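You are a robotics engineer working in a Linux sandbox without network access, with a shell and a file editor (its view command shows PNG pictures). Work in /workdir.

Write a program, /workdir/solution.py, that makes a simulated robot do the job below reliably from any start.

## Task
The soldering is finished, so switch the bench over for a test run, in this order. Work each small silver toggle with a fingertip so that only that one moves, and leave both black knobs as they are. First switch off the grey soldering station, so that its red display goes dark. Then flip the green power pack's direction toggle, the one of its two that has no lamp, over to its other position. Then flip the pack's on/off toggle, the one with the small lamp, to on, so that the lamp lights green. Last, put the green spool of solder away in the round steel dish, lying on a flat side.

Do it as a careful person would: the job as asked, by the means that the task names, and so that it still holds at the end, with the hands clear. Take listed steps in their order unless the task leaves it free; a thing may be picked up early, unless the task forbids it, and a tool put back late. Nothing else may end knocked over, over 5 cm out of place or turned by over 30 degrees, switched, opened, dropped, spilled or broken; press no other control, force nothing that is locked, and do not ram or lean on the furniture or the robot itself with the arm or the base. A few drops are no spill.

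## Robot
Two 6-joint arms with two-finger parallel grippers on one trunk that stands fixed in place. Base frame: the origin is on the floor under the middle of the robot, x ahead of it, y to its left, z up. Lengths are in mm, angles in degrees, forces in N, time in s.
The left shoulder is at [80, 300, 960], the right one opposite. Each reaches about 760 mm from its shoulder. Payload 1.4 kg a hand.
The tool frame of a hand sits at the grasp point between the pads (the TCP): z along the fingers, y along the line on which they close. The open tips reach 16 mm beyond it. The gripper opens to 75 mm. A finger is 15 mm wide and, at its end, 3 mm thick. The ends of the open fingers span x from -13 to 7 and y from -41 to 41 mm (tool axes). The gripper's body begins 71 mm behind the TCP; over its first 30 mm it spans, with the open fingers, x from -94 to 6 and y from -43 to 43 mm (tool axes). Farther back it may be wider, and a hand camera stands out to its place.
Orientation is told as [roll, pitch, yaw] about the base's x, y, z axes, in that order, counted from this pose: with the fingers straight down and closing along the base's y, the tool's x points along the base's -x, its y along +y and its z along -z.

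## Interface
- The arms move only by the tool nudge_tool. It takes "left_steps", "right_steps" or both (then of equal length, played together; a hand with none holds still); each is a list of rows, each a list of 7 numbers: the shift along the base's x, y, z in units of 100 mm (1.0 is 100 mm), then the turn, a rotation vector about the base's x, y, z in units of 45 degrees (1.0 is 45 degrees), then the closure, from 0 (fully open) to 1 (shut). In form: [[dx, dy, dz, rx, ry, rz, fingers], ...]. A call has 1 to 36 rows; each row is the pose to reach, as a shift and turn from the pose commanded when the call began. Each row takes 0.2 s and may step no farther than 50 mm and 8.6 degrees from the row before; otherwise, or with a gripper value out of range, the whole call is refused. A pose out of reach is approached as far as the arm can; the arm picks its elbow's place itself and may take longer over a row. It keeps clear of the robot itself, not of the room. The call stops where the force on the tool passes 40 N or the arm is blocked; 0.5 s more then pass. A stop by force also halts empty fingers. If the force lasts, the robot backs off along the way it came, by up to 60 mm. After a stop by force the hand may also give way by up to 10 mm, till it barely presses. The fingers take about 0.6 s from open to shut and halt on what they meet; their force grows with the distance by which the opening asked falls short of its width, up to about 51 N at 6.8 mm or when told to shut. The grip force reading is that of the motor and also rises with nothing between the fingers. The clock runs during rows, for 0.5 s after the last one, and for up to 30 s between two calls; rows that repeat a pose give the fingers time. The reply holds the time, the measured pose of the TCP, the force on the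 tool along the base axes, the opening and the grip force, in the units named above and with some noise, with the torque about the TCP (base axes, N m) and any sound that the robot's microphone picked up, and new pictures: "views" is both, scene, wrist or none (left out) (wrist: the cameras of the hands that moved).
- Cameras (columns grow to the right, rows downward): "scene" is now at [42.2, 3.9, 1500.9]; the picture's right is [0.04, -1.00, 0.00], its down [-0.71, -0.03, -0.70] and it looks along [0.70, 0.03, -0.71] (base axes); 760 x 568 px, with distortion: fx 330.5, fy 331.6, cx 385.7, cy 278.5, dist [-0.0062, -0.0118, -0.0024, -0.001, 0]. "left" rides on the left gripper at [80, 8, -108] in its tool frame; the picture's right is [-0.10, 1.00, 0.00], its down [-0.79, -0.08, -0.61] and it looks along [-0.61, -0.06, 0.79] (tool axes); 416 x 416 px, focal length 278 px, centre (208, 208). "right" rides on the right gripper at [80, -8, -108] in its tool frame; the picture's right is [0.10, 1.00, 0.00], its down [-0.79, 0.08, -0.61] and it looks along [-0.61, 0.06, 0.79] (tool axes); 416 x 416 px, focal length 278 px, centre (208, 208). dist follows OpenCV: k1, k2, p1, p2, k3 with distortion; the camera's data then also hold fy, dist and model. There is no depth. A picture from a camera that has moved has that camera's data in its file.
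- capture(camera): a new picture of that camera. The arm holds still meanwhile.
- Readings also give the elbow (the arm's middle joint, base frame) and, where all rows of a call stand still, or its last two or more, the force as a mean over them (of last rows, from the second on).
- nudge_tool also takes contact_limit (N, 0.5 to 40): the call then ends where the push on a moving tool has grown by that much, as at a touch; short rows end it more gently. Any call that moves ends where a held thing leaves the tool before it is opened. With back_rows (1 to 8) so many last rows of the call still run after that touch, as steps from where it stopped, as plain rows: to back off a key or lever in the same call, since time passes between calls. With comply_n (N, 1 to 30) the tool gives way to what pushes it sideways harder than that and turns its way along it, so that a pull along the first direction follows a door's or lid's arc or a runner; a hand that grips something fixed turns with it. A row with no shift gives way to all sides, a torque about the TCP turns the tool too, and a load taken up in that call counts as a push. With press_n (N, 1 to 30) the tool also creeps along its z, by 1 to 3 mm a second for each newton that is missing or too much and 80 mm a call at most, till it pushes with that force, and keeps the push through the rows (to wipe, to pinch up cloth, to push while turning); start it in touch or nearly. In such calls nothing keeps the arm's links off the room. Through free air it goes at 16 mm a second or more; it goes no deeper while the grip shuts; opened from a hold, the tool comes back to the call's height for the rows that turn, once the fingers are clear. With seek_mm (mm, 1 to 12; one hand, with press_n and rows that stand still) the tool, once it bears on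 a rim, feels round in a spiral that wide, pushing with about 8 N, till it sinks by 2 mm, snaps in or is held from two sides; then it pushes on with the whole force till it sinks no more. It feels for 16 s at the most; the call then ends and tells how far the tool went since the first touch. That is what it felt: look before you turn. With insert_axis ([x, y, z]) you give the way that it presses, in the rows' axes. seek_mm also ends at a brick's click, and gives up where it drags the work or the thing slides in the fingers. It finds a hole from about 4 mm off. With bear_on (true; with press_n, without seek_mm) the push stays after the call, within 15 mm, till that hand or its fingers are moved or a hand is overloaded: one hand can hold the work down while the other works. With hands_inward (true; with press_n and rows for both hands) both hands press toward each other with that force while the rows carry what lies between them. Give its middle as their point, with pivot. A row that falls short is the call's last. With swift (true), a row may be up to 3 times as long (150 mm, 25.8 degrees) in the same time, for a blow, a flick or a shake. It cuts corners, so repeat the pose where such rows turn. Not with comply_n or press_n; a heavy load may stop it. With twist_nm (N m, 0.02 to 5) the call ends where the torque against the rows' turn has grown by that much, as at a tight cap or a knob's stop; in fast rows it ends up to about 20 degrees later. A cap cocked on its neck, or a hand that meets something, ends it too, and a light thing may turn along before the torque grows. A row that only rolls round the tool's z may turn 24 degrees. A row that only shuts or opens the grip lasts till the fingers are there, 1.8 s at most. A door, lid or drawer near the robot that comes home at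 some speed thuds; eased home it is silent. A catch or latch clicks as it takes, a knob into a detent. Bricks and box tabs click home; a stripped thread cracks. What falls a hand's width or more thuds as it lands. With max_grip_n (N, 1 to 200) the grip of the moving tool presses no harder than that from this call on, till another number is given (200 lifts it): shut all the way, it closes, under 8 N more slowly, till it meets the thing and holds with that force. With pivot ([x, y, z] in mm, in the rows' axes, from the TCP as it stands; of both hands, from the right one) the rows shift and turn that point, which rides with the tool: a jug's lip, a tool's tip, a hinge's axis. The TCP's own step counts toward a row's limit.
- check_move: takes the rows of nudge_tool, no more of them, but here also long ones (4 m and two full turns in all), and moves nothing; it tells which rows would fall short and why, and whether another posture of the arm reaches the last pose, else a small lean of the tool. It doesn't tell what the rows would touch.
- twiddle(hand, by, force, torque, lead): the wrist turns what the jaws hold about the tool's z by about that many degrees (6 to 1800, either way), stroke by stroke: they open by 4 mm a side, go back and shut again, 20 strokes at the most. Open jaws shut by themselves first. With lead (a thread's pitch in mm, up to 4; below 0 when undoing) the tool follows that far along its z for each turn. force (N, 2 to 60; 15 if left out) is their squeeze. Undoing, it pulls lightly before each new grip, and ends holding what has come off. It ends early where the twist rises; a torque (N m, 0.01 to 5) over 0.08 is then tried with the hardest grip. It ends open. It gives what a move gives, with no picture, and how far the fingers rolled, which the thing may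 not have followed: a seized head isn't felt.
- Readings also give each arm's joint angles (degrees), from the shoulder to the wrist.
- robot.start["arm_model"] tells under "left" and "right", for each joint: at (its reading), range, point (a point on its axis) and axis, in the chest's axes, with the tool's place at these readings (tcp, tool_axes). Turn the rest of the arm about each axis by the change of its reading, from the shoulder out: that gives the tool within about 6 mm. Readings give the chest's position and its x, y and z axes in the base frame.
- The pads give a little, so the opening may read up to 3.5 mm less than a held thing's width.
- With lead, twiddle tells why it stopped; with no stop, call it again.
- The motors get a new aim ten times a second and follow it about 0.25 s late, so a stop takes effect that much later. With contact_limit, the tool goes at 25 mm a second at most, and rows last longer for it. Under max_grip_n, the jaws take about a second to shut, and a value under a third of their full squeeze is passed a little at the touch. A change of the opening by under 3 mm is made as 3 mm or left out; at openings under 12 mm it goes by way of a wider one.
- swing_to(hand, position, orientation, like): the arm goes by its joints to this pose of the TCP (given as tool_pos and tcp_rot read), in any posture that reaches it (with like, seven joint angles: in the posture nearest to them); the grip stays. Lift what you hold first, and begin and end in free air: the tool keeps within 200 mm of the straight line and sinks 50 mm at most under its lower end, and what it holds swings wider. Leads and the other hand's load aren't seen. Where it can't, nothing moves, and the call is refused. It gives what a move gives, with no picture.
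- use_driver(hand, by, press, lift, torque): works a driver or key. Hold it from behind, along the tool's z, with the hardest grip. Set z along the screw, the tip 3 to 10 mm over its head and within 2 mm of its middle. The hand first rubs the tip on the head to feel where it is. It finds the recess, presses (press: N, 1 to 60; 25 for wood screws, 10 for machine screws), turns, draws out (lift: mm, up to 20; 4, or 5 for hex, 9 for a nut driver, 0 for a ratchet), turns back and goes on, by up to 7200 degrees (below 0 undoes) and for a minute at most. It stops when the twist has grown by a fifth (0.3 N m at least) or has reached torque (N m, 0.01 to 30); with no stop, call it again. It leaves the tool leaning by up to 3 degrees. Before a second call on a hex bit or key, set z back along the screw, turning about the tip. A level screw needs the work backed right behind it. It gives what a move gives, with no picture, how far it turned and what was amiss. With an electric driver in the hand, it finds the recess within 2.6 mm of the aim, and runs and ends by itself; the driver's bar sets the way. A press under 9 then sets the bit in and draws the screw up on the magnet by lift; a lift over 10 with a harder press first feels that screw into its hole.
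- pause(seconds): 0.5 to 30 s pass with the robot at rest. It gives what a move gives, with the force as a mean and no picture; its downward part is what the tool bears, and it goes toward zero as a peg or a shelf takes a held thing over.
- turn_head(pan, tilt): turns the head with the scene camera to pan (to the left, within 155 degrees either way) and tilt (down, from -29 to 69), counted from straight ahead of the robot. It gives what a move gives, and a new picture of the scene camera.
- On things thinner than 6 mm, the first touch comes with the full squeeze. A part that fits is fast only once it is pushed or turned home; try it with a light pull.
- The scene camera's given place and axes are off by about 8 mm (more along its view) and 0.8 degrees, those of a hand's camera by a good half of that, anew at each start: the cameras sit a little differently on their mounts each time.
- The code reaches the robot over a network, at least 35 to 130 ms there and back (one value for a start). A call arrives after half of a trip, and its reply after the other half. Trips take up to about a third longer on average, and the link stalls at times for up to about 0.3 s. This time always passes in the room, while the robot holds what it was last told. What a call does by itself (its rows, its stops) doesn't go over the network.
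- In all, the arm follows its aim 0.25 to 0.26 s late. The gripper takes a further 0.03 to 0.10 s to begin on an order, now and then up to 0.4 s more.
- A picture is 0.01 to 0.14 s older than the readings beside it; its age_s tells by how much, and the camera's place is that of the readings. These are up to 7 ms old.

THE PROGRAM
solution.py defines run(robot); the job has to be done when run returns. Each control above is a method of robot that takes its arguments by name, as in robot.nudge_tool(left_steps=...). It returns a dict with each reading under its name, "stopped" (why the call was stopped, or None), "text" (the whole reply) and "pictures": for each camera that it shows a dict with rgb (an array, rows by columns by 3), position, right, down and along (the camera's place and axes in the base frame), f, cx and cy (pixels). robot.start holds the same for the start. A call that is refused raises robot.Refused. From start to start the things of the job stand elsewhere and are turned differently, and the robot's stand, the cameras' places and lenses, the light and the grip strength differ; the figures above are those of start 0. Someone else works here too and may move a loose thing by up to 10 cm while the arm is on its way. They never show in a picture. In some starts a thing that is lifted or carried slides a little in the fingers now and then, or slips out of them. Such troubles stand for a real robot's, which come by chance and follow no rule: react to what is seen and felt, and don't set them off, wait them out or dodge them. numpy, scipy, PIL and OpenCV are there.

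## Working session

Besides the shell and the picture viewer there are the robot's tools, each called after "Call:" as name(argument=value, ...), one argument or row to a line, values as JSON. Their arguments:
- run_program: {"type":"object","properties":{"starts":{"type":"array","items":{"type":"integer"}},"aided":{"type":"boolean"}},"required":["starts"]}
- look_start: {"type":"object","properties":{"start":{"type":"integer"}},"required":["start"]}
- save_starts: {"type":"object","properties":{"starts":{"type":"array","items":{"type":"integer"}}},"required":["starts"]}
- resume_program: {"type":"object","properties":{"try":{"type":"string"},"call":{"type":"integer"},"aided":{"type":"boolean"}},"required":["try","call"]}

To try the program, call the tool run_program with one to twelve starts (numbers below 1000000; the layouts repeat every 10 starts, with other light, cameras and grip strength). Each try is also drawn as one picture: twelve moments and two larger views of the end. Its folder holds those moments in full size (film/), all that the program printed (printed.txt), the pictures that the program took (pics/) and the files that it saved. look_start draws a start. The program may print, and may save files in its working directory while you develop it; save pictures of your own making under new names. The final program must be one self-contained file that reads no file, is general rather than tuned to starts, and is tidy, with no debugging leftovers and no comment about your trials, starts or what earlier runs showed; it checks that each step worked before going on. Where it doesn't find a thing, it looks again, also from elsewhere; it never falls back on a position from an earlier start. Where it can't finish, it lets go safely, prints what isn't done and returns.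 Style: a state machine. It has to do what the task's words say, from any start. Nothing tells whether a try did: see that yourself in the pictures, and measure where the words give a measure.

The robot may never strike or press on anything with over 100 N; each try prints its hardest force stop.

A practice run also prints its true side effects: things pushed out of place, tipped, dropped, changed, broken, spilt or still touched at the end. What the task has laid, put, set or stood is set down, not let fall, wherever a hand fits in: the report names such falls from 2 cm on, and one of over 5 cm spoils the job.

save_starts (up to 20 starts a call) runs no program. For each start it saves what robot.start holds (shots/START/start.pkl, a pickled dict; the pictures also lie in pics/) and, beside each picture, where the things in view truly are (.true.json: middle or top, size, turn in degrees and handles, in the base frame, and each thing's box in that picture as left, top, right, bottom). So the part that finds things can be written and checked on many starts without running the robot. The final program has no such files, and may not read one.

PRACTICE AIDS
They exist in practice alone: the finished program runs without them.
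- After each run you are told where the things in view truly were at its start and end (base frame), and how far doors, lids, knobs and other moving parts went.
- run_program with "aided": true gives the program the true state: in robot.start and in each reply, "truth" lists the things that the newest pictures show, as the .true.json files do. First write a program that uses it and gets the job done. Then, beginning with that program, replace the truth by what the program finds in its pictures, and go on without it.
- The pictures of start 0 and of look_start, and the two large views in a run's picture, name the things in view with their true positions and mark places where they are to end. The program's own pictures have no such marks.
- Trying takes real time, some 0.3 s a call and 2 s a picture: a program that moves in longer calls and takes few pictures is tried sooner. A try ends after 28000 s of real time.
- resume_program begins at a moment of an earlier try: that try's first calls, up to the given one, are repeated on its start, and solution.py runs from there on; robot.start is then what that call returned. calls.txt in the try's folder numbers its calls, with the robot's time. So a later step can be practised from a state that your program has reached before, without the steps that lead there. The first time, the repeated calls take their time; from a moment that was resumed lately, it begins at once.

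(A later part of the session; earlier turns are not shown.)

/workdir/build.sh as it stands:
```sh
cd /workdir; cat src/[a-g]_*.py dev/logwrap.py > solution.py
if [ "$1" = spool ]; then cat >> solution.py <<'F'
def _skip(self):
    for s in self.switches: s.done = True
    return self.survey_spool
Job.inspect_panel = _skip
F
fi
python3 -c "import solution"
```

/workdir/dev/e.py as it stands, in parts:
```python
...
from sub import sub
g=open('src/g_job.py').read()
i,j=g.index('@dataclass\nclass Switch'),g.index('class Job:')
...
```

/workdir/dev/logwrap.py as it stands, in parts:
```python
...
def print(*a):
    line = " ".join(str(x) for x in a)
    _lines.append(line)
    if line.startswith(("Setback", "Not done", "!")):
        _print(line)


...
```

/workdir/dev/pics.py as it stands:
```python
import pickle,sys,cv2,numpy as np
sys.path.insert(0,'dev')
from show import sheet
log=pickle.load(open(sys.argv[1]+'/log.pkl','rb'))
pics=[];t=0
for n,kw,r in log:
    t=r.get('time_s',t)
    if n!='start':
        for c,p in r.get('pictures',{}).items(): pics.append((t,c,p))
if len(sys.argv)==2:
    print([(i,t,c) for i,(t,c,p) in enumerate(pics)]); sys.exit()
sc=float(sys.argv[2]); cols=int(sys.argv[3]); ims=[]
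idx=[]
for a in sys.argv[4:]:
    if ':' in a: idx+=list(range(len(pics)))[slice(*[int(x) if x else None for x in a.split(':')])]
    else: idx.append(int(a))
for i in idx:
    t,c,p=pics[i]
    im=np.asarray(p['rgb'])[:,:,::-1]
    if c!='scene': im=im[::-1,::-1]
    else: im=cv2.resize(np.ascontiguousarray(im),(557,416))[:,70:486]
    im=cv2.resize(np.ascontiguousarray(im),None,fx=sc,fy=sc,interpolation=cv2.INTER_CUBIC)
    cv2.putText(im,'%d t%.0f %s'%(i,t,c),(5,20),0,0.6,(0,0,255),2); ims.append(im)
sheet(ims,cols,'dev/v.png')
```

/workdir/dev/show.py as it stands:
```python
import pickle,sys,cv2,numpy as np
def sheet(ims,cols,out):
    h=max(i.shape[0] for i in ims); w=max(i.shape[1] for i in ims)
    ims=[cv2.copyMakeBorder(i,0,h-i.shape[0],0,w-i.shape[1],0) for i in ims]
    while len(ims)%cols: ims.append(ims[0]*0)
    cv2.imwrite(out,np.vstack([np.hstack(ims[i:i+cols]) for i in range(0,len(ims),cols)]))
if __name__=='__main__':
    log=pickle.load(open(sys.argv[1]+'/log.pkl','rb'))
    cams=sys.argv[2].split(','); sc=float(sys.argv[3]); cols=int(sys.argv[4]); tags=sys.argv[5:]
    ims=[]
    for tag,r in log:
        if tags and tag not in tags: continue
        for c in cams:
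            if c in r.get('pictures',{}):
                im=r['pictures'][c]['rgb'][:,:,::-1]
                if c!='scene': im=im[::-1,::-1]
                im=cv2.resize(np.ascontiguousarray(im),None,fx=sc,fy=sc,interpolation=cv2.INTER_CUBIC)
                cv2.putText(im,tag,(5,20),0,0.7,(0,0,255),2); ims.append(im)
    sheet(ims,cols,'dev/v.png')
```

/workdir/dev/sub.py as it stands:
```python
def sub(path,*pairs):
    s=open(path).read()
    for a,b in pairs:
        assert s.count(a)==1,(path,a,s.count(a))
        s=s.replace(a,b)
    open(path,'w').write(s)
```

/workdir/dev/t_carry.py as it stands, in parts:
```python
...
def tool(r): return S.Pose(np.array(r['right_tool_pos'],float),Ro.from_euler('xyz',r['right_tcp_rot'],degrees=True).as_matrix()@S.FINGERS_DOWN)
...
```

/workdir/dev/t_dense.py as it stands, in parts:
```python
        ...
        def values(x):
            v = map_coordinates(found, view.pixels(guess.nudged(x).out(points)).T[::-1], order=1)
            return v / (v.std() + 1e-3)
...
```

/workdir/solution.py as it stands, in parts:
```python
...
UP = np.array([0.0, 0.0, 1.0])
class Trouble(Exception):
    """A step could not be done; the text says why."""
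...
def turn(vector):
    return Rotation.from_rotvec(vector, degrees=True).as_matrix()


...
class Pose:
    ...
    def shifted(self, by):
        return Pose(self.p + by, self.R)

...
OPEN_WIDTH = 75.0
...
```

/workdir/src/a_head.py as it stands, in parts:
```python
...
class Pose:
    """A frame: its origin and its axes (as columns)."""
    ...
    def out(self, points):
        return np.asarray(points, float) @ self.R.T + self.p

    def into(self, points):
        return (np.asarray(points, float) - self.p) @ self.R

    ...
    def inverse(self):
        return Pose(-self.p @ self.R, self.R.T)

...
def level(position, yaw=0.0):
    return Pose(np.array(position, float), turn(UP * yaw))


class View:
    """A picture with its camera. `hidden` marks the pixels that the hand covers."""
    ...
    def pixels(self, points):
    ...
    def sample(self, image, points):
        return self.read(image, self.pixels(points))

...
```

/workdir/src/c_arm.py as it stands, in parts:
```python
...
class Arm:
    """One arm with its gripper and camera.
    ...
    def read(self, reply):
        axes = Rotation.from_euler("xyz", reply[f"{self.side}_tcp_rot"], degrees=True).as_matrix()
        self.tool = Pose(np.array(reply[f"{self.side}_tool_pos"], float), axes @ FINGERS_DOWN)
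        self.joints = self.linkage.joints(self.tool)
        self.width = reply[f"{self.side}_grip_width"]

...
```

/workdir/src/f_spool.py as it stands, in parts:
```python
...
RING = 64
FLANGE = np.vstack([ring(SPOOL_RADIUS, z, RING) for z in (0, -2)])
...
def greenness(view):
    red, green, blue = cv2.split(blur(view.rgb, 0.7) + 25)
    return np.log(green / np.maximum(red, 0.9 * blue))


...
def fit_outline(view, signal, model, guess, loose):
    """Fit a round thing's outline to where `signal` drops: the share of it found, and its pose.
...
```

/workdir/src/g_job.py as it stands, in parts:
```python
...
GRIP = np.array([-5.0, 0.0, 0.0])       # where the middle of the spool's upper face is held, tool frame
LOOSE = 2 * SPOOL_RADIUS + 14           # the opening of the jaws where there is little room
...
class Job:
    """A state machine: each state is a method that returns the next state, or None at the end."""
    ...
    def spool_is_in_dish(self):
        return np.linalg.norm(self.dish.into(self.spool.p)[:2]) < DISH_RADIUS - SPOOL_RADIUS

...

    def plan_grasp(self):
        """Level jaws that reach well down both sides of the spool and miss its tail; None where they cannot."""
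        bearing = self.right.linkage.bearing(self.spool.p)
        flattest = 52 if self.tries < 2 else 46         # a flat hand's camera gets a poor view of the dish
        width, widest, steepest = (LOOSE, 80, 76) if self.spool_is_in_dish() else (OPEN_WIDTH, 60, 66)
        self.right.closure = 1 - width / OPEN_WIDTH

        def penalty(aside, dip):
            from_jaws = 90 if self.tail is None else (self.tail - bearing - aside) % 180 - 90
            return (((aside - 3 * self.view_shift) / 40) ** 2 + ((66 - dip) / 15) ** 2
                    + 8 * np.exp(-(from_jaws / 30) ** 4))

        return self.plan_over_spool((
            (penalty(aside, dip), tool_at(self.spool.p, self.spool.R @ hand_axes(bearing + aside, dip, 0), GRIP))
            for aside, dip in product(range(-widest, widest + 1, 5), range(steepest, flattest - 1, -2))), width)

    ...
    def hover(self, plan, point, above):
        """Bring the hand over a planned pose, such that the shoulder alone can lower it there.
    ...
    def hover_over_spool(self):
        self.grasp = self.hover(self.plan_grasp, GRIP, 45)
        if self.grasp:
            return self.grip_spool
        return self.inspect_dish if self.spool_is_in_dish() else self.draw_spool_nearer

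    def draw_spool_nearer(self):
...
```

```bash
cd /workdir && cat > /tmp/e4.py <<'E'
import sys; sys.path.insert(0,'dev')
from sub import sub
sub('src/g_job.py',
('''    def plan_grasp(self):
''','''    def plan_grasp(self, in_dish):
'''),
('''(LOOSE, 80, 76) if self.spool_is_in_dish() else (OPEN_WIDTH, 60, 66)
        self.right.closure = 1 - width / OPEN_WIDTH
''','''(LOOSE, 80, 76) if in_dish else (OPEN_WIDTH, 60, 66)
'''),
('''        self.grasp = self.hover(self.plan_grasp, GRIP, 45)
        if self.grasp:
            return self.grip_spool
        return self.inspect_dish if self.spool_is_in_dish() else self.draw_spool_nearer
''','''        """A spool that has slipped into the dish is taken up again too, where the fingers fit in beside it."""
        in_dish = self.spool_is_in_dish()
        self.right.closure = 1 - LOOSE / OPEN_WIDTH if in_dish else 0.0
        self.grasp = self.hover(lambda: self.plan_grasp(in_dish), GRIP, 45)
        if self.grasp:
            return self.grip_spool
        return self.inspect_dish if in_dish else self.draw_spool_nearer
'''))
E
python3 /tmp/e4.py; cat > dev/offcentre.py <<'E'

import os as _os
_plan_rest, _set_down, _carry = Job.plan_rest, Job.set_down, Job.carry_spool
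_ST = dict(first=True, fail=True, off=turn(UP * (int.from_bytes(_os.urandom(2), "big") % 360)) @ (26, 0, 0))
def _pr(self):
    goal = _plan_rest(self)
    return goal.shifted(_ST["off"] * np.clip(1 - abs(goal.R[:, 1] @ _ST["off"]) / 26 * 0.2, 0, 1)) if _ST["first"] else goal
def set_down(self):
    if _ST["fail"]:
        _ST["fail"] = False
        if _ST["off"][0] > 0: raise Trouble("practice: put it back")
    nxt = _set_down(self)
    if _ST["first"]:
        _ST["first"], self.laid = False, False
        raise Trouble("practice: off centre %s" % _ST["off"])
    return nxt
Job.plan_rest, Job.set_down = _pr, set_down
E
sh build.sh spool && cat dev/offcentre.py >> solution.py && python3 -c "import solution"
```

```text
(no output)
```

Call:
run_program(
  starts=[0,1,3,5,8,9],
  aided=false,
)

```text
start 0: the program ran to its end; ended at 235 s after 132 calls; force stops 0; side effects: none; picture: runs/040_start0/film.png
truly, at the start (base frame, mm): power pack switch middle [580.0, 92.0, 914.0], turned to -0.0 degrees (shut 0.0, open 40.0); spool of solder middle [669.0, -273.0, 866.0], turned -41.0 degrees; parts dish top [554.0, -100.0, 864.0], turned 177.0 degrees; power pack cord middle [538.0, 348.0, 863.0]; steel parts dish middle [554.0, -100.0, 871.0], turned 177.0 degrees; red feeder wire middle [546.0, 53.0, 854.0]; soldering station cord middle [690.0, 353.0, 862.0]; black feeder wire middle [568.0, 46.0, 854.0]; power pack middle [640.0, 110.0, 876.0], turned 0.0 degrees; throttle knob middle [670.0, 108.0, 911.0], turned to 0.0 degrees (shut 0.0, open 270.0); steel gluing weight middle [700.0, -100.0, 860.0], turned 0.0 degrees; medium track section middle [780.0, -165.0, 851.0], turned 0.0 degrees; brown box van middle [700.0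, -19.0, 869.0], turned 0.0 degrees
truly, at the end (base frame, mm): power pack switch middle [580.0, 92.0, 914.0], turned to -0.0 degrees (shut 0.0, open 40.0); spool of solder middle [577.0, -65.0, 880.0], turned 36.0 degrees; parts dish top [556.0, -98.0, 864.0], turned -179.0 degrees; power pack cord middle [538.0, 348.0, 863.0]; power pack plug middle [520.0, 498.0, 960.0], turned 0.0 degrees; steel parts dish middle [556.0, -98.0, 871.0], turned -179.0 degrees; red feeder wire middle [546.0, 53.0, 854.0]; soldering station cord middle [690.0, 353.0, 862.0]; power pack middle [640.0, 110.0, 876.0], turned 0.0 degrees; black feeder wire middle [568.0, 46.0, 854.0]; throttle knob middle [670.0, 108.0, 911.0], turned to 0.0 degrees (shut 0.0, open 270.0); steel gluing weight middle [700.0, -100.0, 860.0], turned 0.0 degrees; brown box van middle [700.0, -19.0, 869.0], turned 0.0 degrees; medium track section middle [780.0, -165.0, 851.0], turned 0.0 degrees
truly, parts that move: power pack switch turns from 0 (shut) to 40 (open) degrees: -0 at the start, -0 to -0 on the way, -0 at the end; throttle knob turns from 0 (shut) to 270 (open) degrees: 0 at the start, 0 to 0 on the way, 0 at the end; soldering station switch turns from 0 (shut) to 40 (open) degrees: 40 at the start, 40 to 40 on the way, 40 at the end; direction switch turns from 0 (shut) to 40 (open) degrees: -0 at the start, -0 to -0 on the way, -0 at the end; temperature knob turns from 0 (shut) to 270 (open) degrees: 0 at the start, 0 to 0 on the way, 0 at the end
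Setback in set_down: practice: put it back
Setback in set_down: practice: off centre [10.2 23.9  0. ]
Setback in grip_spool: something is under the fingers

start 1: the program ran to its end; ended at 405 s after 228 calls; force stops 0; side effects: none; picture: runs/040_start1/film.png
truly, at the start (base frame, mm): spool of solder middle [563.0, -305.0, 866.0], turned 66.0 degrees; parts dish top [570.0, -175.0, 864.0], turned 0.0 degrees; power pack cord middle [538.0, 298.0, 863.0]; power pack plug middle [520.0, 448.0, 960.0], turned 0.0 degrees; steel parts dish middle [570.0, -175.0, 871.0], turned 0.0 degrees; soldering station cord middle [690.0, 303.0, 862.0]; red feeder wire middle [546.0, 3.0, 854.0]; steel gluing weight middle [700.0, -150.0, 860.0], turned 0.0 degrees; power pack middle [640.0, 60.0, 876.0], turned 0.0 degrees; black feeder wire middle [568.0, -4.0, 854.0]; throttle knob middle [670.0, 58.0, 911.0], turned to 0.0 degrees (shut 0.0, open 270.0); brown box van middle [700.0, -69.0, 869.0], turned 0.0 degrees; medium track section middle [780.0, -215.0, 851.0], turned 0.0 degrees
truly, at the end (base frame, mm): soldering station switch middle [797.0, 61.0, 932.0], turned to 40.0 degrees (shut 0.0, open 40.0); spool of solder middle [596.0, -179.0, 880.0], turned 74.0 degrees; parts dish top [570.0, -175.0, 864.0], turned 0.0 degrees; power pack plug middle [520.0, 448.0, 960.0], turned 0.0 degrees; power pack cord middle [538.0, 298.0, 863.0]; steel parts dish middle [570.0, -175.0, 871.0], turned 0.0 degrees; soldering station cord middle [690.0, 303.0, 862.0]; power pack middle [640.0, 60.0, 876.0], turned 0.0 degrees; red feeder wire middle [546.0, 3.0, 854.0]; steel gluing weight middle [700.0, -150.0, 860.0], turned 0.0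 degrees; throttle knob middle [670.0, 58.0, 911.0], turned to 0.0 degrees (shut 0.0, open 270.0); black feeder wire middle [568.0, -4.0, 854.0]; brown box van middle [700.0, -69.0, 869.0], turned 0.0 degrees; medium track section middle [780.0, -215.0, 851.0], turned 0.0 degrees
truly, parts that move: throttle knob turns from 0 (shut) to 270 (open) degrees: 0 at the start, 0 to 0 on the way, 0 at the end; soldering station switch turns from 0 (shut) to 40 (open) degrees: 40 at the start, 40 to 40 on the way, 40 at the end; power pack switch turns from 0 (shut) to 40 (open) degrees: -0 at the start, -0 to -0 on the way, -0 at the end; direction switch turns from 0 (shut) to 40 (open) degrees: -0 at the start, -0 to -0 on the way, -0 at the end; temperature knob turns from 0 (shut) to 270 (open) degrees: 0 at the start, 0 to 0 on the way, 0 at the end
Setback in set_down: practice: put it back
Setback in set_down: practice: off centre [ 23.4 -11.4   0. ]
Setback in grip_spool: the spool is not between the fingers
Setback in grip_spool: the spool is not between the fingers
Setback in grip_spool: the spool is not between the fingers
Setback in grip_spool: the spool is not between the fingers
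Setback in grip_spool: the spool is not between the fingers
Setback in grip_spool: the spool is not between the fingers
Not done: put the spool in the dish

start 3: the program ran to its end; ended at 138 s after 76 calls; force stops 0; side effects: none; picture: runs/040_start3/film.png
truly, at the start (base frame, mm): power pack switch middle [580.0, 142.0, 914.0], turned to -0.0 degrees (shut 0.0, open 40.0); spool of solder middle [535.0, -202.0, 866.0], turned -103.0 degrees; parts dish top [570.0, -75.0, 864.0], turned 0.0 degrees; power pack cord middle [538.0, 398.0, 863.0]; red feeder wire middle [546.0, 103.0, 854.0]; black feeder wire middle [568.0, 96.0, 854.0]; power pack middle [640.0, 160.0, 876.0], turned 0.0 degrees; steel parts dish middle [570.0, -75.0, 871.0], turned 0.0 degrees; throttle knob middle [670.0, 158.0, 911.0], turned to 0.0 degrees (shut 0.0, open 270.0); soldering station cord middle [690.0, 403.0, 862.0]; soldering station plug middle [630.0, 548.0, 960.0], turned 0.0 degrees; steel gluing weight middle [700.0, -50.0, 860.0], turned 0.0 degrees; brown box van middle [700.0, 31.0, 869.0], turned 0.0 degrees; medium track section middle [780.0, -115.0, 851.0], turned 0.0 degrees
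truly, at the end (base frame, mm): soldering station switch middle [797.0, 161.0, 932.0], turned to 40.0 degrees (shut 0.0, open 40.0); power pack switch middle [580.0, 142.0, 914.0], turned to -0.0 degrees (shut 0.0, open 40.0); spool of solder middle [541.0, -87.0, 880.0], turned -59.0 degrees; parts dish top [570.0, -75.0, 864.0], turned 0.0 degrees; power pack cord middle [538.0, 398.0, 863.0]; power pack plug middle [520.0, 548.0, 960.0], turned 0.0 degrees; red feeder wire middle [546.0, 103.0, 854.0]; black feeder wire middle [568.0, 96.0, 854.0]; power pack middle [640.0, 160.0, 876.0], turned 0.0 degrees; steel parts dish middle [570.0, -75.0, 871.0], turned 0.0 degrees; throttle knob middle [670.0, 158.0, 911.0], turned to 0.0 degrees (shut 0.0, open 270.0); soldering station plug middle [630.0, 548.0, 960.0], turned 0.0 degrees; soldering station cord middle [690.0, 403.0, 862.0]; steel gluing weight middle [700.0, -50.0, 860.0], turned 0.0 degrees; brown box van middle [700.0, 31.0, 869.0], turned 0.0 degrees
truly, parts that move: power pack switch turns from 0 (shut) to 40 (open) degrees: -0 at the start, -0 to -0 on the way, -0 at the end; throttle knob turns from 0 (shut) to 270 (open) degrees: 0 at the start, 0 to 0 on the way, 0 at the end; soldering station switch turns from 0 (shut) to 40 (open) degrees: 40 at the start, 40 to 40 on the way, 40 at the end; direction switch turns from 0 (shut) to 40 (open) degrees: -0 at the start, -0 to -0 on the way, -0 at the end
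Setback in hover_over_spool: the hand's camera does not find the spool
Setback in set_down: practice: off centre [-25.4  -5.4   0. ]

start 5: the program ran to its end; ended at 151 s after 91 calls; force stops 0; side effects: none; picture: runs/040_start5/film.png
truly, at the start (base frame, mm): direction switch middle [611.0, 92.0, 914.0], turned to -0.0 degrees (shut 0.0, open 40.0); power pack switch middle [580.0, 92.0, 914.0], turned to -0.0 degrees (shut 0.0, open 40.0); spool of solder middle [606.0, -316.0, 866.0], turned -42.0 degrees; parts dish top [524.0, -107.0, 864.0], turned -20.0 degrees; power pack cord middle [538.0, 348.0, 863.0]; steel parts dish middle [524.0, -107.0, 871.0], turned -20.0 degrees; red feeder wire middle [546.0, 53.0, 854.0]; soldering station cord middle [690.0, 353.0, 862.0]; black feeder wire middle [568.0, 46.0, 854.0]; power pack middle [640.0, 110.0, 876.0], turned 0.0 degrees; throttle knob middle [670.0, 108.0, 911.0], turned to 0.0 degrees (shut 0.0, open 270.0); steel gluing weight middle [700.0, -100.0, 860.0], turned 0.0 degrees; medium track section middle [780.0, -165.0, 851.0], turned 0.0 degrees; brown box van middle [700.0, -19.0, 869.0], turned 0.0 degrees
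truly, at the end (base frame, mm): soldering station switch middle [797.0, 111.0, 932.0], turned to 40.0 degrees (shut 0.0, open 40.0); direction switch middle [611.0, 92.0, 914.0], turned to -0.0 degrees (shut 0.0, open 40.0); power pack switch middle [580.0, 92.0, 914.0], turned to -0.0 degrees (shut 0.0, open 40.0); spool of solder middle [529.0, -95.0, 880.0], turned 57.0 degrees; parts dish top [524.0, -107.0, 864.0], turned -20.0 degrees; power pack cord middle [538.0, 348.0, 863.0]; steel parts dish middle [524.0, -107.0, 871.0], turned -20.0 degrees; red feeder wire middle [546.0, 53.0, 854.0]; soldering station cord middle [690.0, 353.0, 862.0]; power pack middle [640.0, 110.0, 876.0], turned 0.0 degrees; black feeder wire middle [568.0, 46.0, 854.0]; throttle knob middle [670.0, 108.0, 911.0], turned to 0.0 degrees (shut 0.0, open 270.0); steel gluing weight middle [700.0, -100.0, 860.0], turned 0.0 degrees; medium track section middle [780.0, -165.0, 851.0], turned 0.0 degrees; brown box van middle [700.0, -19.0, 869.0], turned 0.0 degrees
truly, parts that move: direction switch turns from 0 (shut) to 40 (open) degrees: -0 at the start, -0 to -0 on the way, -0 at the end; power pack switch turns from 0 (shut) to 40 (open) degrees: -0 at the start, -0 to -0 on the way, -0 at the end; throttle knob turns from 0 (shut) to 270 (open) degrees: 0 at the start, 0 to 0 on the way, 0 at the end; soldering station switch turns from 0 (shut) to 40 (open) degrees: 40 at the start, 40 to 40 on the way, 40 at the end
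Setback in set_down: practice: off centre [-25.8  -3.2   0. ]

start 8: the program ran to its end; ended at 224 s after 132 calls; force stops 0; side effects: none; picture: runs/040_start8/film.png
truly, at the start (base frame, mm): spool of solder middle [590.0, -290.0, 866.0], turned 121.0 degrees; parts dish top [518.0, -57.0, 864.0], turned -91.0 degrees; power pack cord middle [538.0, 398.0, 863.0]; red feeder wire middle [546.0, 103.0, 854.0]; black feeder wire middle [568.0, 96.0, 854.0]; steel parts dish middle [518.0, -57.0, 871.0], turned -91.0 degrees; power pack middle [640.0, 160.0, 876.0], turned 0.0 degrees; throttle knob middle [670.0, 158.0, 911.0], turned to 0.0 degrees (shut 0.0, open 270.0); soldering station cord middle [690.0, 403.0, 862.0]; soldering station plug middle [630.0, 548.0, 960.0], turned 0.0 degrees; steel gluing weight middle [700.0, -50.0, 860.0], turned 0.0 degrees; brown box van middle [700.0, 31.0, 869.0], turned 0.0 degrees; medium track section middle [780.0, -115.0, 851.0], turned 0.0 degrees
truly, at the end (base frame, mm): spool of solder middle [508.0, -63.0, 880.0], turned -144.0 degrees; parts dish top [518.0, -57.0, 864.0], turned -91.0 degrees; power pack cord middle [538.0, 398.0, 863.0]; power pack plug middle [520.0, 548.0, 960.0], turned 0.0 degrees; red feeder wire middle [546.0, 103.0, 854.0]; black feeder wire middle [568.0, 96.0, 854.0]; power pack middle [640.0, 160.0, 876.0], turned 0.0 degrees; steel parts dish middle [518.0, -57.0, 871.0], turned -91.0 degrees; throttle knob middle [670.0, 158.0, 911.0], turned to 0.0 degrees (shut 0.0, open 270.0); soldering station plug middle [630.0, 548.0, 960.0], turned 0.0 degrees; soldering station cord middle [690.0, 403.0, 862.0]; steel gluing weight middle [700.0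, -50.0, 860.0], turned 0.0 degrees; brown box van middle [700.0, 31.0, 869.0], turned 0.0 degrees
truly, parts that move: throttle knob turns from 0 (shut) to 270 (open) degrees: 0 at the start, 0 to 0 on the way, 0 at the end; direction switch turns from 0 (shut) to 40 (open) degrees: -0 at the start, -0 to -0 on the way, -0 at the end; power pack switch turns from 0 (shut) to 40 (open) degrees: -0 at the start, -0 to -0 on the way, -0 at the end; soldering station switch turns from 0 (shut) to 40 (open) degrees: 40 at the start, 40 to 40 on the way, 40 at the end
Setback in set_down: practice: put it back
Setback in set_down: practice: off centre [ 14.5 -21.6   0. ]

start 9: the program ran to its end; ended at 144 s after 86 calls; force stops 0; side effects: none; picture: runs/040_start9/film.png
truly, at the start (base frame, mm): spool of solder middle [583.0, -325.0, 866.0], turned -144.0 degrees; parts dish top [547.0, -130.0, 864.0], turned 71.0 degrees; power pack cord middle [538.0, 348.0, 863.0]; steel parts dish middle [547.0, -130.0, 871.0], turned 71.0 degrees; red feeder wire middle [546.0, 53.0, 854.0]; soldering station cord middle [690.0, 353.0, 862.0]; black feeder wire middle [568.0, 46.0, 854.0]; soldering station plug middle [630.0, 498.0, 960.0], turned 0.0 degrees; power pack middle [640.0, 110.0, 876.0], turned 0.0 degrees; throttle knob middle [670.0, 108.0, 911.0], turned to 0.0 degrees (shut 0.0, open 270.0); steel gluing weight middle [700.0, -100.0, 860.0], turned 0.0 degrees; medium track section middle [780.0, -165.0, 851.0], turned 0.0 degrees; brown box van middle [700.0, -19.0, 869.0], turned 0.0 degrees
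truly, at the end (base frame, mm): spool of solder middle [537.0, -131.0, 880.0], turned -167.0 degrees; parts dish top [547.0, -130.0, 864.0], turned 71.0 degrees; power pack cord middle [538.0, 348.0, 863.0]; power pack plug middle [520.0, 498.0, 960.0], turned 0.0 degrees; steel parts dish middle [547.0, -130.0, 871.0], turned 71.0 degrees; red feeder wire middle [546.0, 53.0, 854.0]; soldering station cord middle [690.0, 353.0, 862.0]; power pack middle [640.0, 110.0, 876.0], turned 0.0 degrees; black feeder wire middle [568.0, 46.0, 854.0]; throttle knob middle [670.0, 108.0, 911.0], turned to 0.0 degrees (shut 0.0, open 270.0); steel gluing weight middle [700.0, -100.0, 860.0], turned 0.0 degrees; brown box van middle [700.0, -19.0, 869.0], turned 0.0 degrees; medium track section middle [780.0, -165.0, 851.0], turned 0.0 degrees
truly, parts that move: throttle knob turns from 0 (shut) to 270 (open) degrees: 0 at the start, 0 to 0 on the way, 0 at the end; soldering station switch turns from 0 (shut) to 40 (open) degrees: 40 at the start, 40 to 40 on the way, 40 at the end; temperature knob turns from 0 (shut) to 270 (open) degrees: 0 at the start, 0 to 0 on the way, 0 at the end; direction switch turns from 0 (shut) to 40 (open) degrees: -0 at the start, -0 to -0 on the way, -0 at the end; power pack switch turns from 0 (shut) to 40 (open) degrees: -0 at the start, -0 to -0 on the way, -0 at the end
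Setback in set_down: practice: off centre [-10.6  23.8   0. ]
```

```bash
cd /workdir && for s in 0 1 3; do echo == $s; awk '/off centre/{f=1} f' runs/040_start$s/debug.txt | grep -vE "scene|withdraw|spots|tail None" | head -24 | cut -c1-170; done
```

```text
== 0
Setback in set_down: practice: off centre [10.2 23.9  0. ]
STATE recover 163.0
STATE survey_spool 164.1
  pic 23 dish (array([549.9, -84.3, 911.3]), array([-0. , -0.1,  0. ]))
STATE approach_spool 177.9
  pic 24 spool (array([572.5, -62.3, 904.6]), array([-0.1, -2.6,  1.5]))
  tail -175.93927211440578
  pic 24 dish (array([563.7, -89.5, 903.6]), array([ 1.1, -3.3,  1.5]))
STATE hover_over_spool 184.6
  choose (array([570.3, -65.9, 901.8]), array([56.5, 30.5, 41.2, 52.9])) at [ 521.8 -115.8  986.4]
  pic 25 spool (array([572.6, -57.4, 899.6]), array([ 1.4, -3.4,  3.2]))
  tail -169.04814535737887
  pic 25 dish (array([562.2, -86.3, 901.6]), array([ 1.5, -3.3,  3.2]))
  choose (array([570.9, -61.1, 896.7]), array([55.1, 28.9, 40.5, 60.1])) at [571.6 -65.4 961.9]
  pic 26 spool (array([572.2, -59.7, 898.5]), array([ 1.3, -3.2,  5.1]))
  tail -157.24849788769674
  pic 26 dish (array([562.6, -87.6, 900.3]), array([ 1.4, -3.1,  5.1]))
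  choose (array([570.9, -63.6, 895.7]), array([55.5, 21.4, 34.9, 66.6])) at [574.1 -58.4 939.7]
  pic 27 spool (array([572.8, -60. , 897.8]), array([ 1.3, -2.9,  2.5]))
  tail -154.8895668436785
  pic 27 dish (array([562.9, -88.4, 899.8]), array([ 1.5, -2.9,  2.5]))
  choose (array([571.4, -63.9, 895. ]), array([55.6, 23.5, 36.7, 64.4])) at [574.  -62.4 943.3]
STATE grip_spool 196.3
Setback in grip_spool: something is under the fingers
== 1
Setback in set_down: practice: off centre [ 23.4 -11.4   0. ]
STATE recover 150.8
STATE survey_spool 151.9
  pic 22 dish (array([ 562. , -180.5,  898.5]), array([-0.5, -0. , -0. ]))
STATE approach_spool 165.3
  pic 23 spool (array([ 591.9, -185.3,  885.6]), array([-2.3, -1.4,  3.1]))
  tail 43.01235250518228
  pic 23 dish (array([ 568.9, -174.1,  888.8]), array([-2. , -1.3,  3.1]))
STATE hover_over_spool 171.2
  choose (array([ 587.7, -185.4,  882.8]), array([56.5, 62.8, 54.2, -3.2])) at [ 533.9 -245.1  972.9]
  pic 24 spool (array([ 595.8, -189.7,  887.9]), array([-3.4, -0.9,  7.5]))
  tail 45.455106686996785
  pic 24 dish (array([ 571.6, -177.2,  891.5]), array([-3.4, -0.7,  7.5]))
  choose (array([ 591.9, -189.8,  884.8]), array([50.7, 81.7, 64.2, -5. ])) at [ 592.3 -183.6  941.7]
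  pic 25 spool (array([ 593.8, -189.7,  889.2]), array([-3.1, -0.2,  4.9]))
  tail 46.7579545445575
  pic 25 dish (array([ 573.3, -177.8,  891.8]), array([-3.1, -0.1,  4.9]))
  choose (array([ 589.6, -190.3,  886.5]), array([57.9, 57.3, 51.7,  1.6])) at [ 596.1 -186.5  929.2]
  pic 26 spool (array([ 596. , -190.7,  887.7]), array([-2.8, -0.9,  2.8]))
  tail 45.71430590106951
  pic 26 dish (array([ 573.6, -178.9,  890.8]), array([-2.8, -0.8,  2.8]))
  choose (array([ 591.8, -190.8,  885. ]), array([56.9, 57.1, 52.1, -5. ])) at [ 593.6 -189.3  933.9]
  pic 27 spool (array([ 595.2, -188.7,  887.3]), array([-3.2, -1. ,  4.1]))
  tail 46.04508379840603
== 3
Setback in set_down: practice: off centre [-25.4  -5.4   0. ]
STATE recover 97.5
STATE survey_spool 98.6
  pic 15 dish (array([563.8, -70.4, 890.7]), array([-0. , -0.1,  0. ]))
STATE approach_spool 112.4
  pic 16 spool (array([535.7, -79. , 872.9]), array([-0.4,  4.1,  1.4]))
  pic 16 dish (array([564.2, -82.1, 878.4]), array([0.4, 4.5, 1.4]))
STATE hover_over_spool 118.9
  choose (array([531. , -78.3, 871.4]), array([ 72. ,  15.7,  22.7, -11.8])) at [ 489.2 -133.5  964.8]
  pic 17 spool (array([542.3, -82.8, 877.5]), array([ 0.4,  2.9, -0.1]))
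  tail -107.0353597304882
  pic 17 dish (array([570.4, -81.4, 883. ]), array([ 0.1,  3.3, -0.1]))
  choose None at [538.4 -75.3 930.8]
STATE inspect_dish 124.8
  grip 75.0 74.8
  pic 18 spool (array([541.9, -82.9, 877.7]), array([0.3, 3.4, 1.5]))
  tail -106.3589290954848
  pic 18 dish (array([570.2, -81.4, 883. ]), array([-0. ,  3.6,  1.6]))
```

```bash
cd /workdir && grep -B0 -A1 "STATE grip_spool" runs/040_start1/debug.txt | grep pic; python3 dev/pics.py runs/040_start0 0.75 5 24:29; cp dev/v.png dev/v1.png; N=$(grep -A1 "STATE grip_spool" runs/040_start1/debug.txt | grep "track None" | awk '{print $2}' | head -3 | tr '\n' ' '); python3 dev/pics.py runs/040_start1 1.2 3 $N; python3 - <<'E'
import cv2,numpy as np
a,b=cv2.imread('/workdir/dev/v1.png'),cv2.imread('/workdir/dev/v.png')
w=max(a.shape[1],b.shape[1]); f=lambda i: np.pad(i,((0,0),(0,w-i.shape[1]),(0,0)))
cv2.imwrite('/workdir/dev/v.png',np.vstack([f(a),f(b)]))
E
```

```text
  pic 8 track [-2.7  1.4  3.1] 74.9
  pic 17 track [2.2 3.8 1.9] 74.5
  pic 28 track None 65.7
  pic 34 track None 65.7
  pic 40 track None 65.7
  pic 46 track None 65.7
  pic 52 track None 65.7
  pic 58 track None 65.7
```

View /workdir/dev/v.png

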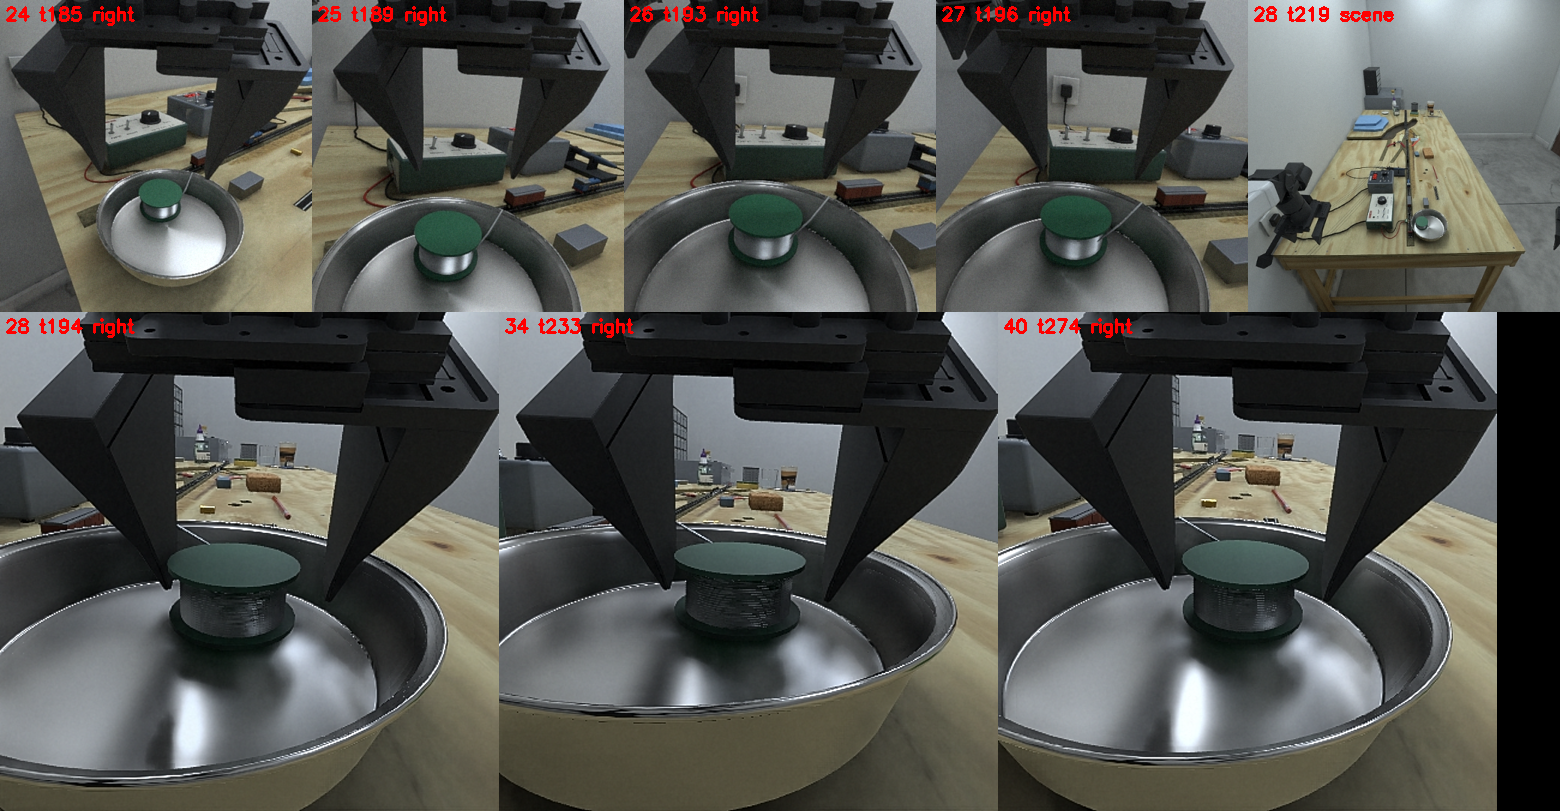

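```bash
cd /workdir && cat > dev/t_shadow.py <<'E'
import sys,pickle,glob,re; sys.path.insert(0,'.')
exec(''.join(open(f).read() for f in sorted(glob.glob('src/[a-g]_*.py'))))
np.set_printoptions(precision=1,suppress=True,linewidth=200)
def right_views(run):
    log=pickle.load(open(run+'/log.pkl','rb'))
    class R: start=log[0][2]
    arm=Arm(R,'right'); k=-1
    for n,kw,r in log[1:]:
        if n=='note':
            a=r['note']
            if a[0]=='mount' and a[1]=='right': arm.mount=Pose(a[2],a[3])
            continue
        if n!='capture' and 'right_tool_pos' in r: arm.read(r)
        for c,p in r.get('pictures',{}).items():
            k+=1
            if c=='right': yield k,View(p,arm.balance,arm.tool@arm.mount),arm
def cases(pats):
    for run in sorted(sum([glob.glob('runs/'+a) for a in pats],[])):
        txt=open(run+'/debug.txt').read()
        tr={int(m[0]):m[1] for m in re.findall(r'pic (\d+) track (None|\[[^\]]*\])',txt)}
        sp={int(m[0]):(eval(m[1]),eval(m[2])) for m in re.findall(r'pic (\d+) spool \(array\((\[[^\]]*\])\), array\((\[[^\]]*\])\)',txt)}
        last=None; held=None
        for k,v,arm in right_views(run):
            if k in sp: last=Pose(np.array(sp[k][0]),turn(sp[k][1])); held=None
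            if k in tr:
                guess=last if held is None else arm.tool@held
                yield run[5:],k,v,guess,arm,tr[k]
                if tr[k]!='None': guess=Pose(arm.tool.out(GRIP+np.array(tr[k][1:-1].split(),float)),guess.R)
                held=arm.tool.inverse()@guess
if __name__=='__main__':
    ims=[]
    for run,k,v,guess,arm,old in cases(['040*','038*']):
        g=greenness(v); s,f=fit_outline(v,g,FLANGE,guess,np.array([30,30,30,20,20,20]))
        if s<0.75: print(run,k,round(s,2),arm.tool.into(f.p)-GRIP,old,'green %.2f'%np.median(v.sample(g,guess.out(FLANGE[None,:RING]*0.6))[0]))
        if s<=0.5 and len(ims)<6:
            im=cv2.cvtColor(np.uint8(np.clip((g+0.1)/0.4,0,1)*255),cv2.COLOR_GRAY2BGR); im=cv2.resize(im,None,fx=3,fy=3)
            for p in v.pixels(f.out(FLANGE)): cv2.circle(im,np.int32(p*3+1),1,(0,0,255),-1)
            ims.append(np.ascontiguousarray(im[::-1,::-1][480:900,340:860]))
    while len(ims)<6: ims.append(ims[0]*0)
    cv2.imwrite('dev/v.png',np.vstack([np.hstack(ims[:3]),np.hstack(ims[3:6])]))
E
python3 dev/t_shadow.py
```

```text
038_start218287 6 0.62 [ 1.4 -0.6  2. ] [ 1.1 -0.7  2.3] green 0.16
038_start218287 7 0.0 [ 1.1 -0.7  2.3] None green 0.14
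038_start218287 8 0.59 [-3.   0.5  6.5] [-3.4  0.5  7. ] green 0.13
040_start0 11 0.67 [ 1.6  0.1 -0.7] [ 1.2  0.2 -0.1] green 0.14
040_start0 12 0.73 [-1.2  0.9  3.3] [-1.3  0.9  3.3] green 0.14
040_start0 21 0.69 [ 4.6 -0.  -0.9] [ 4.8 -0.1 -1.2] green 0.13
040_start0 22 0.69 [ 7.3 -0.2 -4.4] [ 7.5 -0.2 -4.4] green 0.13
040_start1 28 0.47 [ 7.   4.  -2.9] None green 0.12
040_start1 34 0.44 [1.8 3.  0.4] None green 0.11
040_start1 40 0.0 [-1.5 -2.4  4.7] None green 0.12
040_start1 46 0.0 [-0.9 -2.3  2.1] None green 0.12
040_start1 52 0.41 [-0.3  0.6 -0.6] None green 0.12
040_start1 58 0.0 [-0.8 -2.1  1. ] None green 0.11
```

View /workdir/dev/v.png

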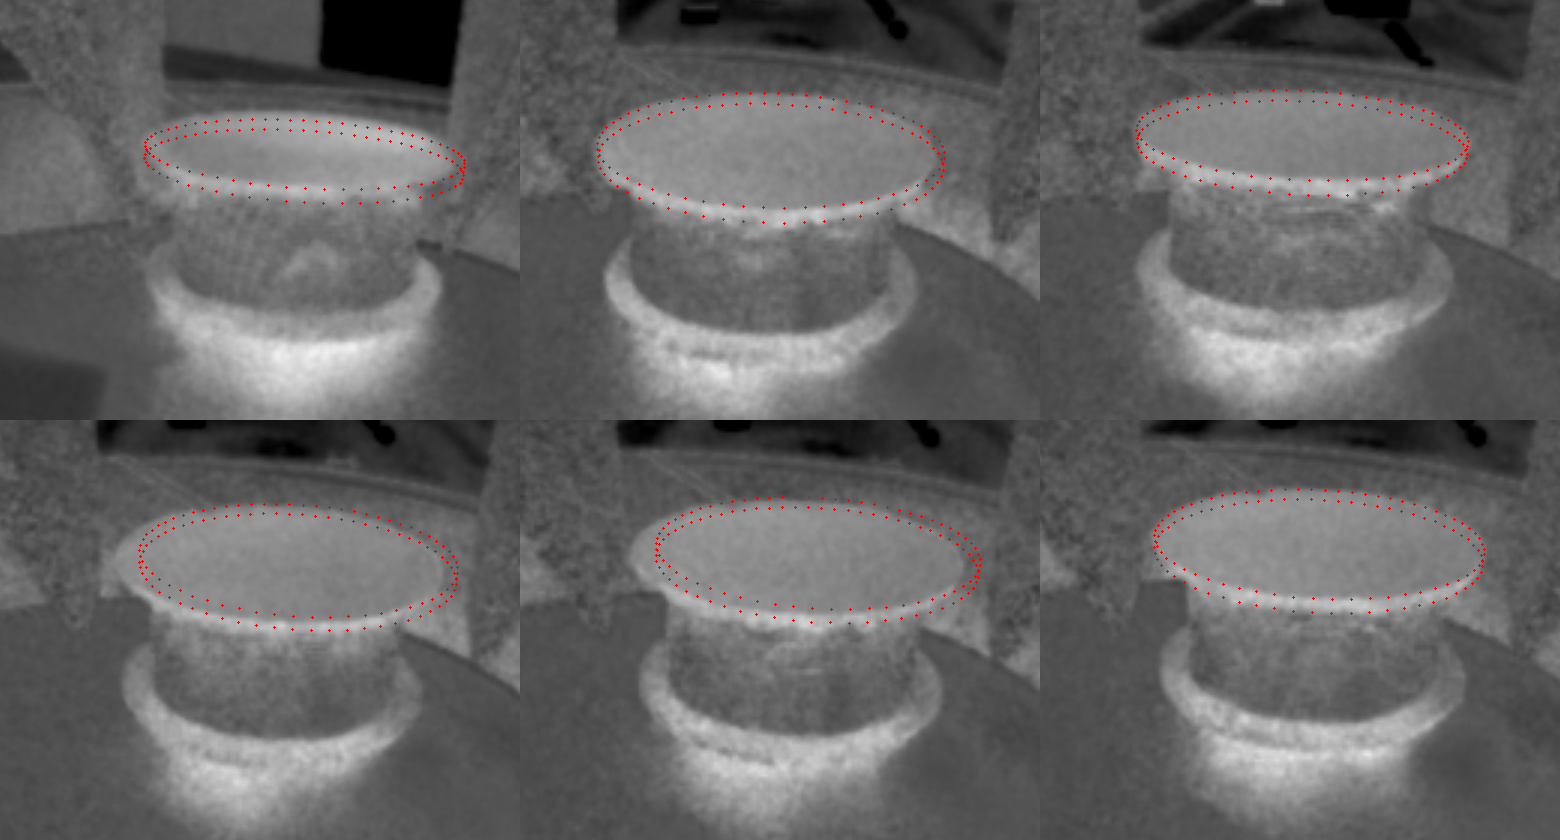

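```bash
cd /workdir && cat > dev/t_shadow2.py <<'E'
import sys; sys.path.insert(0,'dev')
from t_shadow import *
rng=np.random.default_rng(0); L=np.array([30,30,30,20,20,20]); res={g:[] for g in (1,1.5,2)}; fp={g:[] for g in res}
for run,k,v,guess,arm,old in cases(['040*','038*','039*','033*','032*']):
    g=greenness(v); out={}
    for gain in res:
        s,f=fit_outline(v,g*gain,FLANGE,guess,L); out[gain]=(s,arm.tool.into(f.p)-GRIP); res[gain].append(s)
    if out[1][0]<0.75 or np.linalg.norm(out[1][1]-out[2][1])>1.5: print(run,k,*['%.2f %s'%o for o in out.values()],sep=' | ')
print({g:(np.min(s),np.percentile(s,10),len(s)) for g,s in res.items()})
# views without the spool at the grip
for run in sorted(glob.glob('runs/040*')+glob.glob('runs/033*')):
    txt=open(run+'/debug.txt').read(); tr={int(m) for m in re.findall(r'pic (\d+) track',txt)}
    for k,v,arm in right_views(run):
        if k in tr: continue
        guess=level(arm.tool.out(GRIP)); g=greenness(v)
        for gain in res: fp[gain].append(fit_outline(v,g*gain,FLANGE,guess,L)[0])
print({g:(np.sort(s)[-6:].round(2).tolist(),len(s)) for g,s in fp.items()})
E
python3 dev/t_shadow2.py
```

```text
032_start51 | 37 | 0.81 [ 1.5  0.3 -2.8] | 0.92 [ 2.2  0.1 -3.7] | 0.88 [ 2.5 -0.  -4.1]
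032_start54 | 27 | 0.70 [4.8 0.4 7.2] | 0.91 [5.2 0.4 6.8] | 0.89 [5.4 0.3 6.5]
032_start62 | 31 | 0.73 [ 1.6  0.1 -2.8] | 0.92 [ 2.   0.4 -3.2] | 0.95 [ 2.7  0.5 -4.2]
032_start62 | 32 | 0.72 [ 2.4 -0.1 -3.9] | 0.80 [ 2.7 -0.2 -4.7] | 0.83 [ 3.3 -0.4 -5.5]
032_start82 | 34 | 0.77 [1.3 0.2 0.9] | 0.83 [1.6 0.3 0.4] | 0.91 [ 2.8  0.3 -1.2]
032_start82 | 35 | 0.77 [ 2.  -0.1 -0. ] | 0.86 [ 3.   0.2 -1.4] | 0.89 [ 3.1  0.3 -1.5]
033_start42 | 31 | 0.75 [ 2.5  0.1 -1.7] | 0.83 [ 3.5  0.2 -3.2] | 0.84 [ 3.6  0.3 -3.3]
033_start42 | 32 | 0.75 [ 2.8  0.2 -2.3] | 0.88 [ 3.8  0.1 -3.6] | 0.91 [ 3.8  0.1 -3.6]
033_start51 | 47 | 0.86 [-0.9  0.3  1.4] | 0.92 [0.2 0.4 0.1] | 0.94 [0.1 0.4 0.3]
033_start51 | 55 | 0.78 [0.9 0.6 0.1] | 0.88 [ 2.8  0.1 -2.4] | 0.88 [ 3.   0.1 -2.7]
033_start52 | 42 | 0.91 [-1.   0.4  3.3] | 0.94 [-0.2  0.5  2.3] | 0.94 [0.1 0.5 2. ]
033_start52 | 43 | 0.73 [0.6 0.4 1.1] | 0.78 [1.4 0.3 0. ] | 0.86 [ 2.   0.1 -0.7]
033_start52 | 44 | 0.70 [0.7 0.2 1.1] | 0.77 [ 1.8  0.1 -0.5] | 0.81 [ 1.9  0.1 -0.7]
033_start82 | 31 | 0.62 [ 3.1  0.3 -0.5] | 0.72 [ 3.6  0.3 -1.2] | 0.88 [ 3.4  0.3 -1.1]
038_start218287 | 6 | 0.62 [ 1.4 -0.6  2. ] | 0.78 [-0.4 -1.1  4.4] | 0.81 [-1.1 -1.2  5.3]
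038_start218287 | 7 | 0.00 [ 1.1 -0.7  2.3] | 0.66 [-1.7  1.1  4.5] | 0.84 [-3.5  0.9  7.1]
038_start218287 | 8 | 0.59 [-3.   0.5  6.5] | 0.88 [-2.2  0.2  5.6] | 0.92 [-2.7  0.4  6.2]
039_start218287 | 26 | 0.83 [-0.2 -0.1  1. ] | 0.98 [ 1.5  0.1 -1.4] | 1.00 [ 1.6  0.  -1.5]
039_start218287 | 28 | 0.81 [ 1.4 -0.2 -1. ] | 0.94 [ 2.5 -0.  -2.6] | 0.92 [ 2.7  0.  -2.8]
039_start218287 | 29 | 0.64 [ 1.6 -0.1 -1.8] | 0.88 [ 2.1 -0.1 -2.3] | 0.89 [ 2.1 -0.2 -2.4]
039_start218287 | 30 | 0.67 [ 0.7  0.2 -0.7] | 0.91 [ 1.3 -0.1 -1.3] | 0.92 [ 1.4 -0.  -1.4]
039_start3302 | 32 | 0.73 [ 3.4 -0.3 -3.7] | 0.81 [ 3.8 -0.5 -4.4] | 0.91 [ 3.3 -0.3 -3.7]
039_start988 | 31 | 0.77 [-2.1  0.7  2. ] | 0.77 [-1.7  0.4  1.5] | 0.80 [-1.2  0.3  0.8]
040_start0 | 10 | 0.83 [0.6 0.9 1.1] | 0.92 [1.  0.6 0.5] | 0.92 [ 3.5 -0.4 -2.6]
040_start0 | 11 | 0.67 [ 1.6  0.1 -0.7] | 0.91 [1.2 0.5 0.3] | 0.89 [ 1.5  0.2 -0.3]
040_start0 | 12 | 0.73 [-1.2  0.9  3.3] | 0.92 [-0.4  0.5  2.3] | 0.92 [-0.5  0.6  2.4]
040_start0 | 21 | 0.69 [ 4.6 -0.  -0.9] | 0.91 [ 5.   0.1 -1.2] | 0.94 [ 4.9  0.1 -1.1]
040_start0 | 22 | 0.69 [ 7.3 -0.2 -4.4] | 0.86 [ 6.9 -0.1 -3.7] | 0.88 [ 6.6 -0.1 -3.2]
040_start1 | 28 | 0.47 [ 7.   4.  -2.9] | 0.77 [ 4.9  5.2 -0.1] | 0.88 [ 5.2  5.1 -0.4]
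040_start1 | 34 | 0.44 [1.8 3.  0.4] | 0.83 [ 2.2  2.9 -0.4] | 0.95 [ 2.2  2.8 -0.3]
040_start1 | 40 | 0.00 [-1.5 -2.4  4.7] | 0.66 [ 2.1 -0.2  1.2] | 0.84 [1.2 0.1 2.2]
040_start1 | 46 | 0.00 [-0.9 -2.3  2.1] | 0.70 [1.7 0.4 0.1] | 0.83 [1.5 0.6 0.5]
040_start1 | 52 | 0.41 [-0.3  0.6 -0.6] | 0.80 [ 0.1  0.6 -1.2] | 0.89 [-0.3  0.4 -0.7]
040_start1 | 58 | 0.00 [-0.8 -2.1  1. ] | 0.69 [1.2 0.8 0.5] | 0.88 [0.7 1.  1.2]
{1: (np.float64(0.0), np.float64(0.6875), 138), 1.5: (np.float64(0.65625), np.float64(0.8125), 138), 2: (np.float64(0.796875), np.float64(0.875), 138)}
{1: ([0.42, 0.47, 0.48, 0.5, 0.52, 0.58], 139), 1.5: ([0.52, 0.62, 0.62, 0.62, 0.67, 0.7], 139), 2: ([0.52, 0.55, 0.64, 0.64, 0.66, 0.72], 139)}
```

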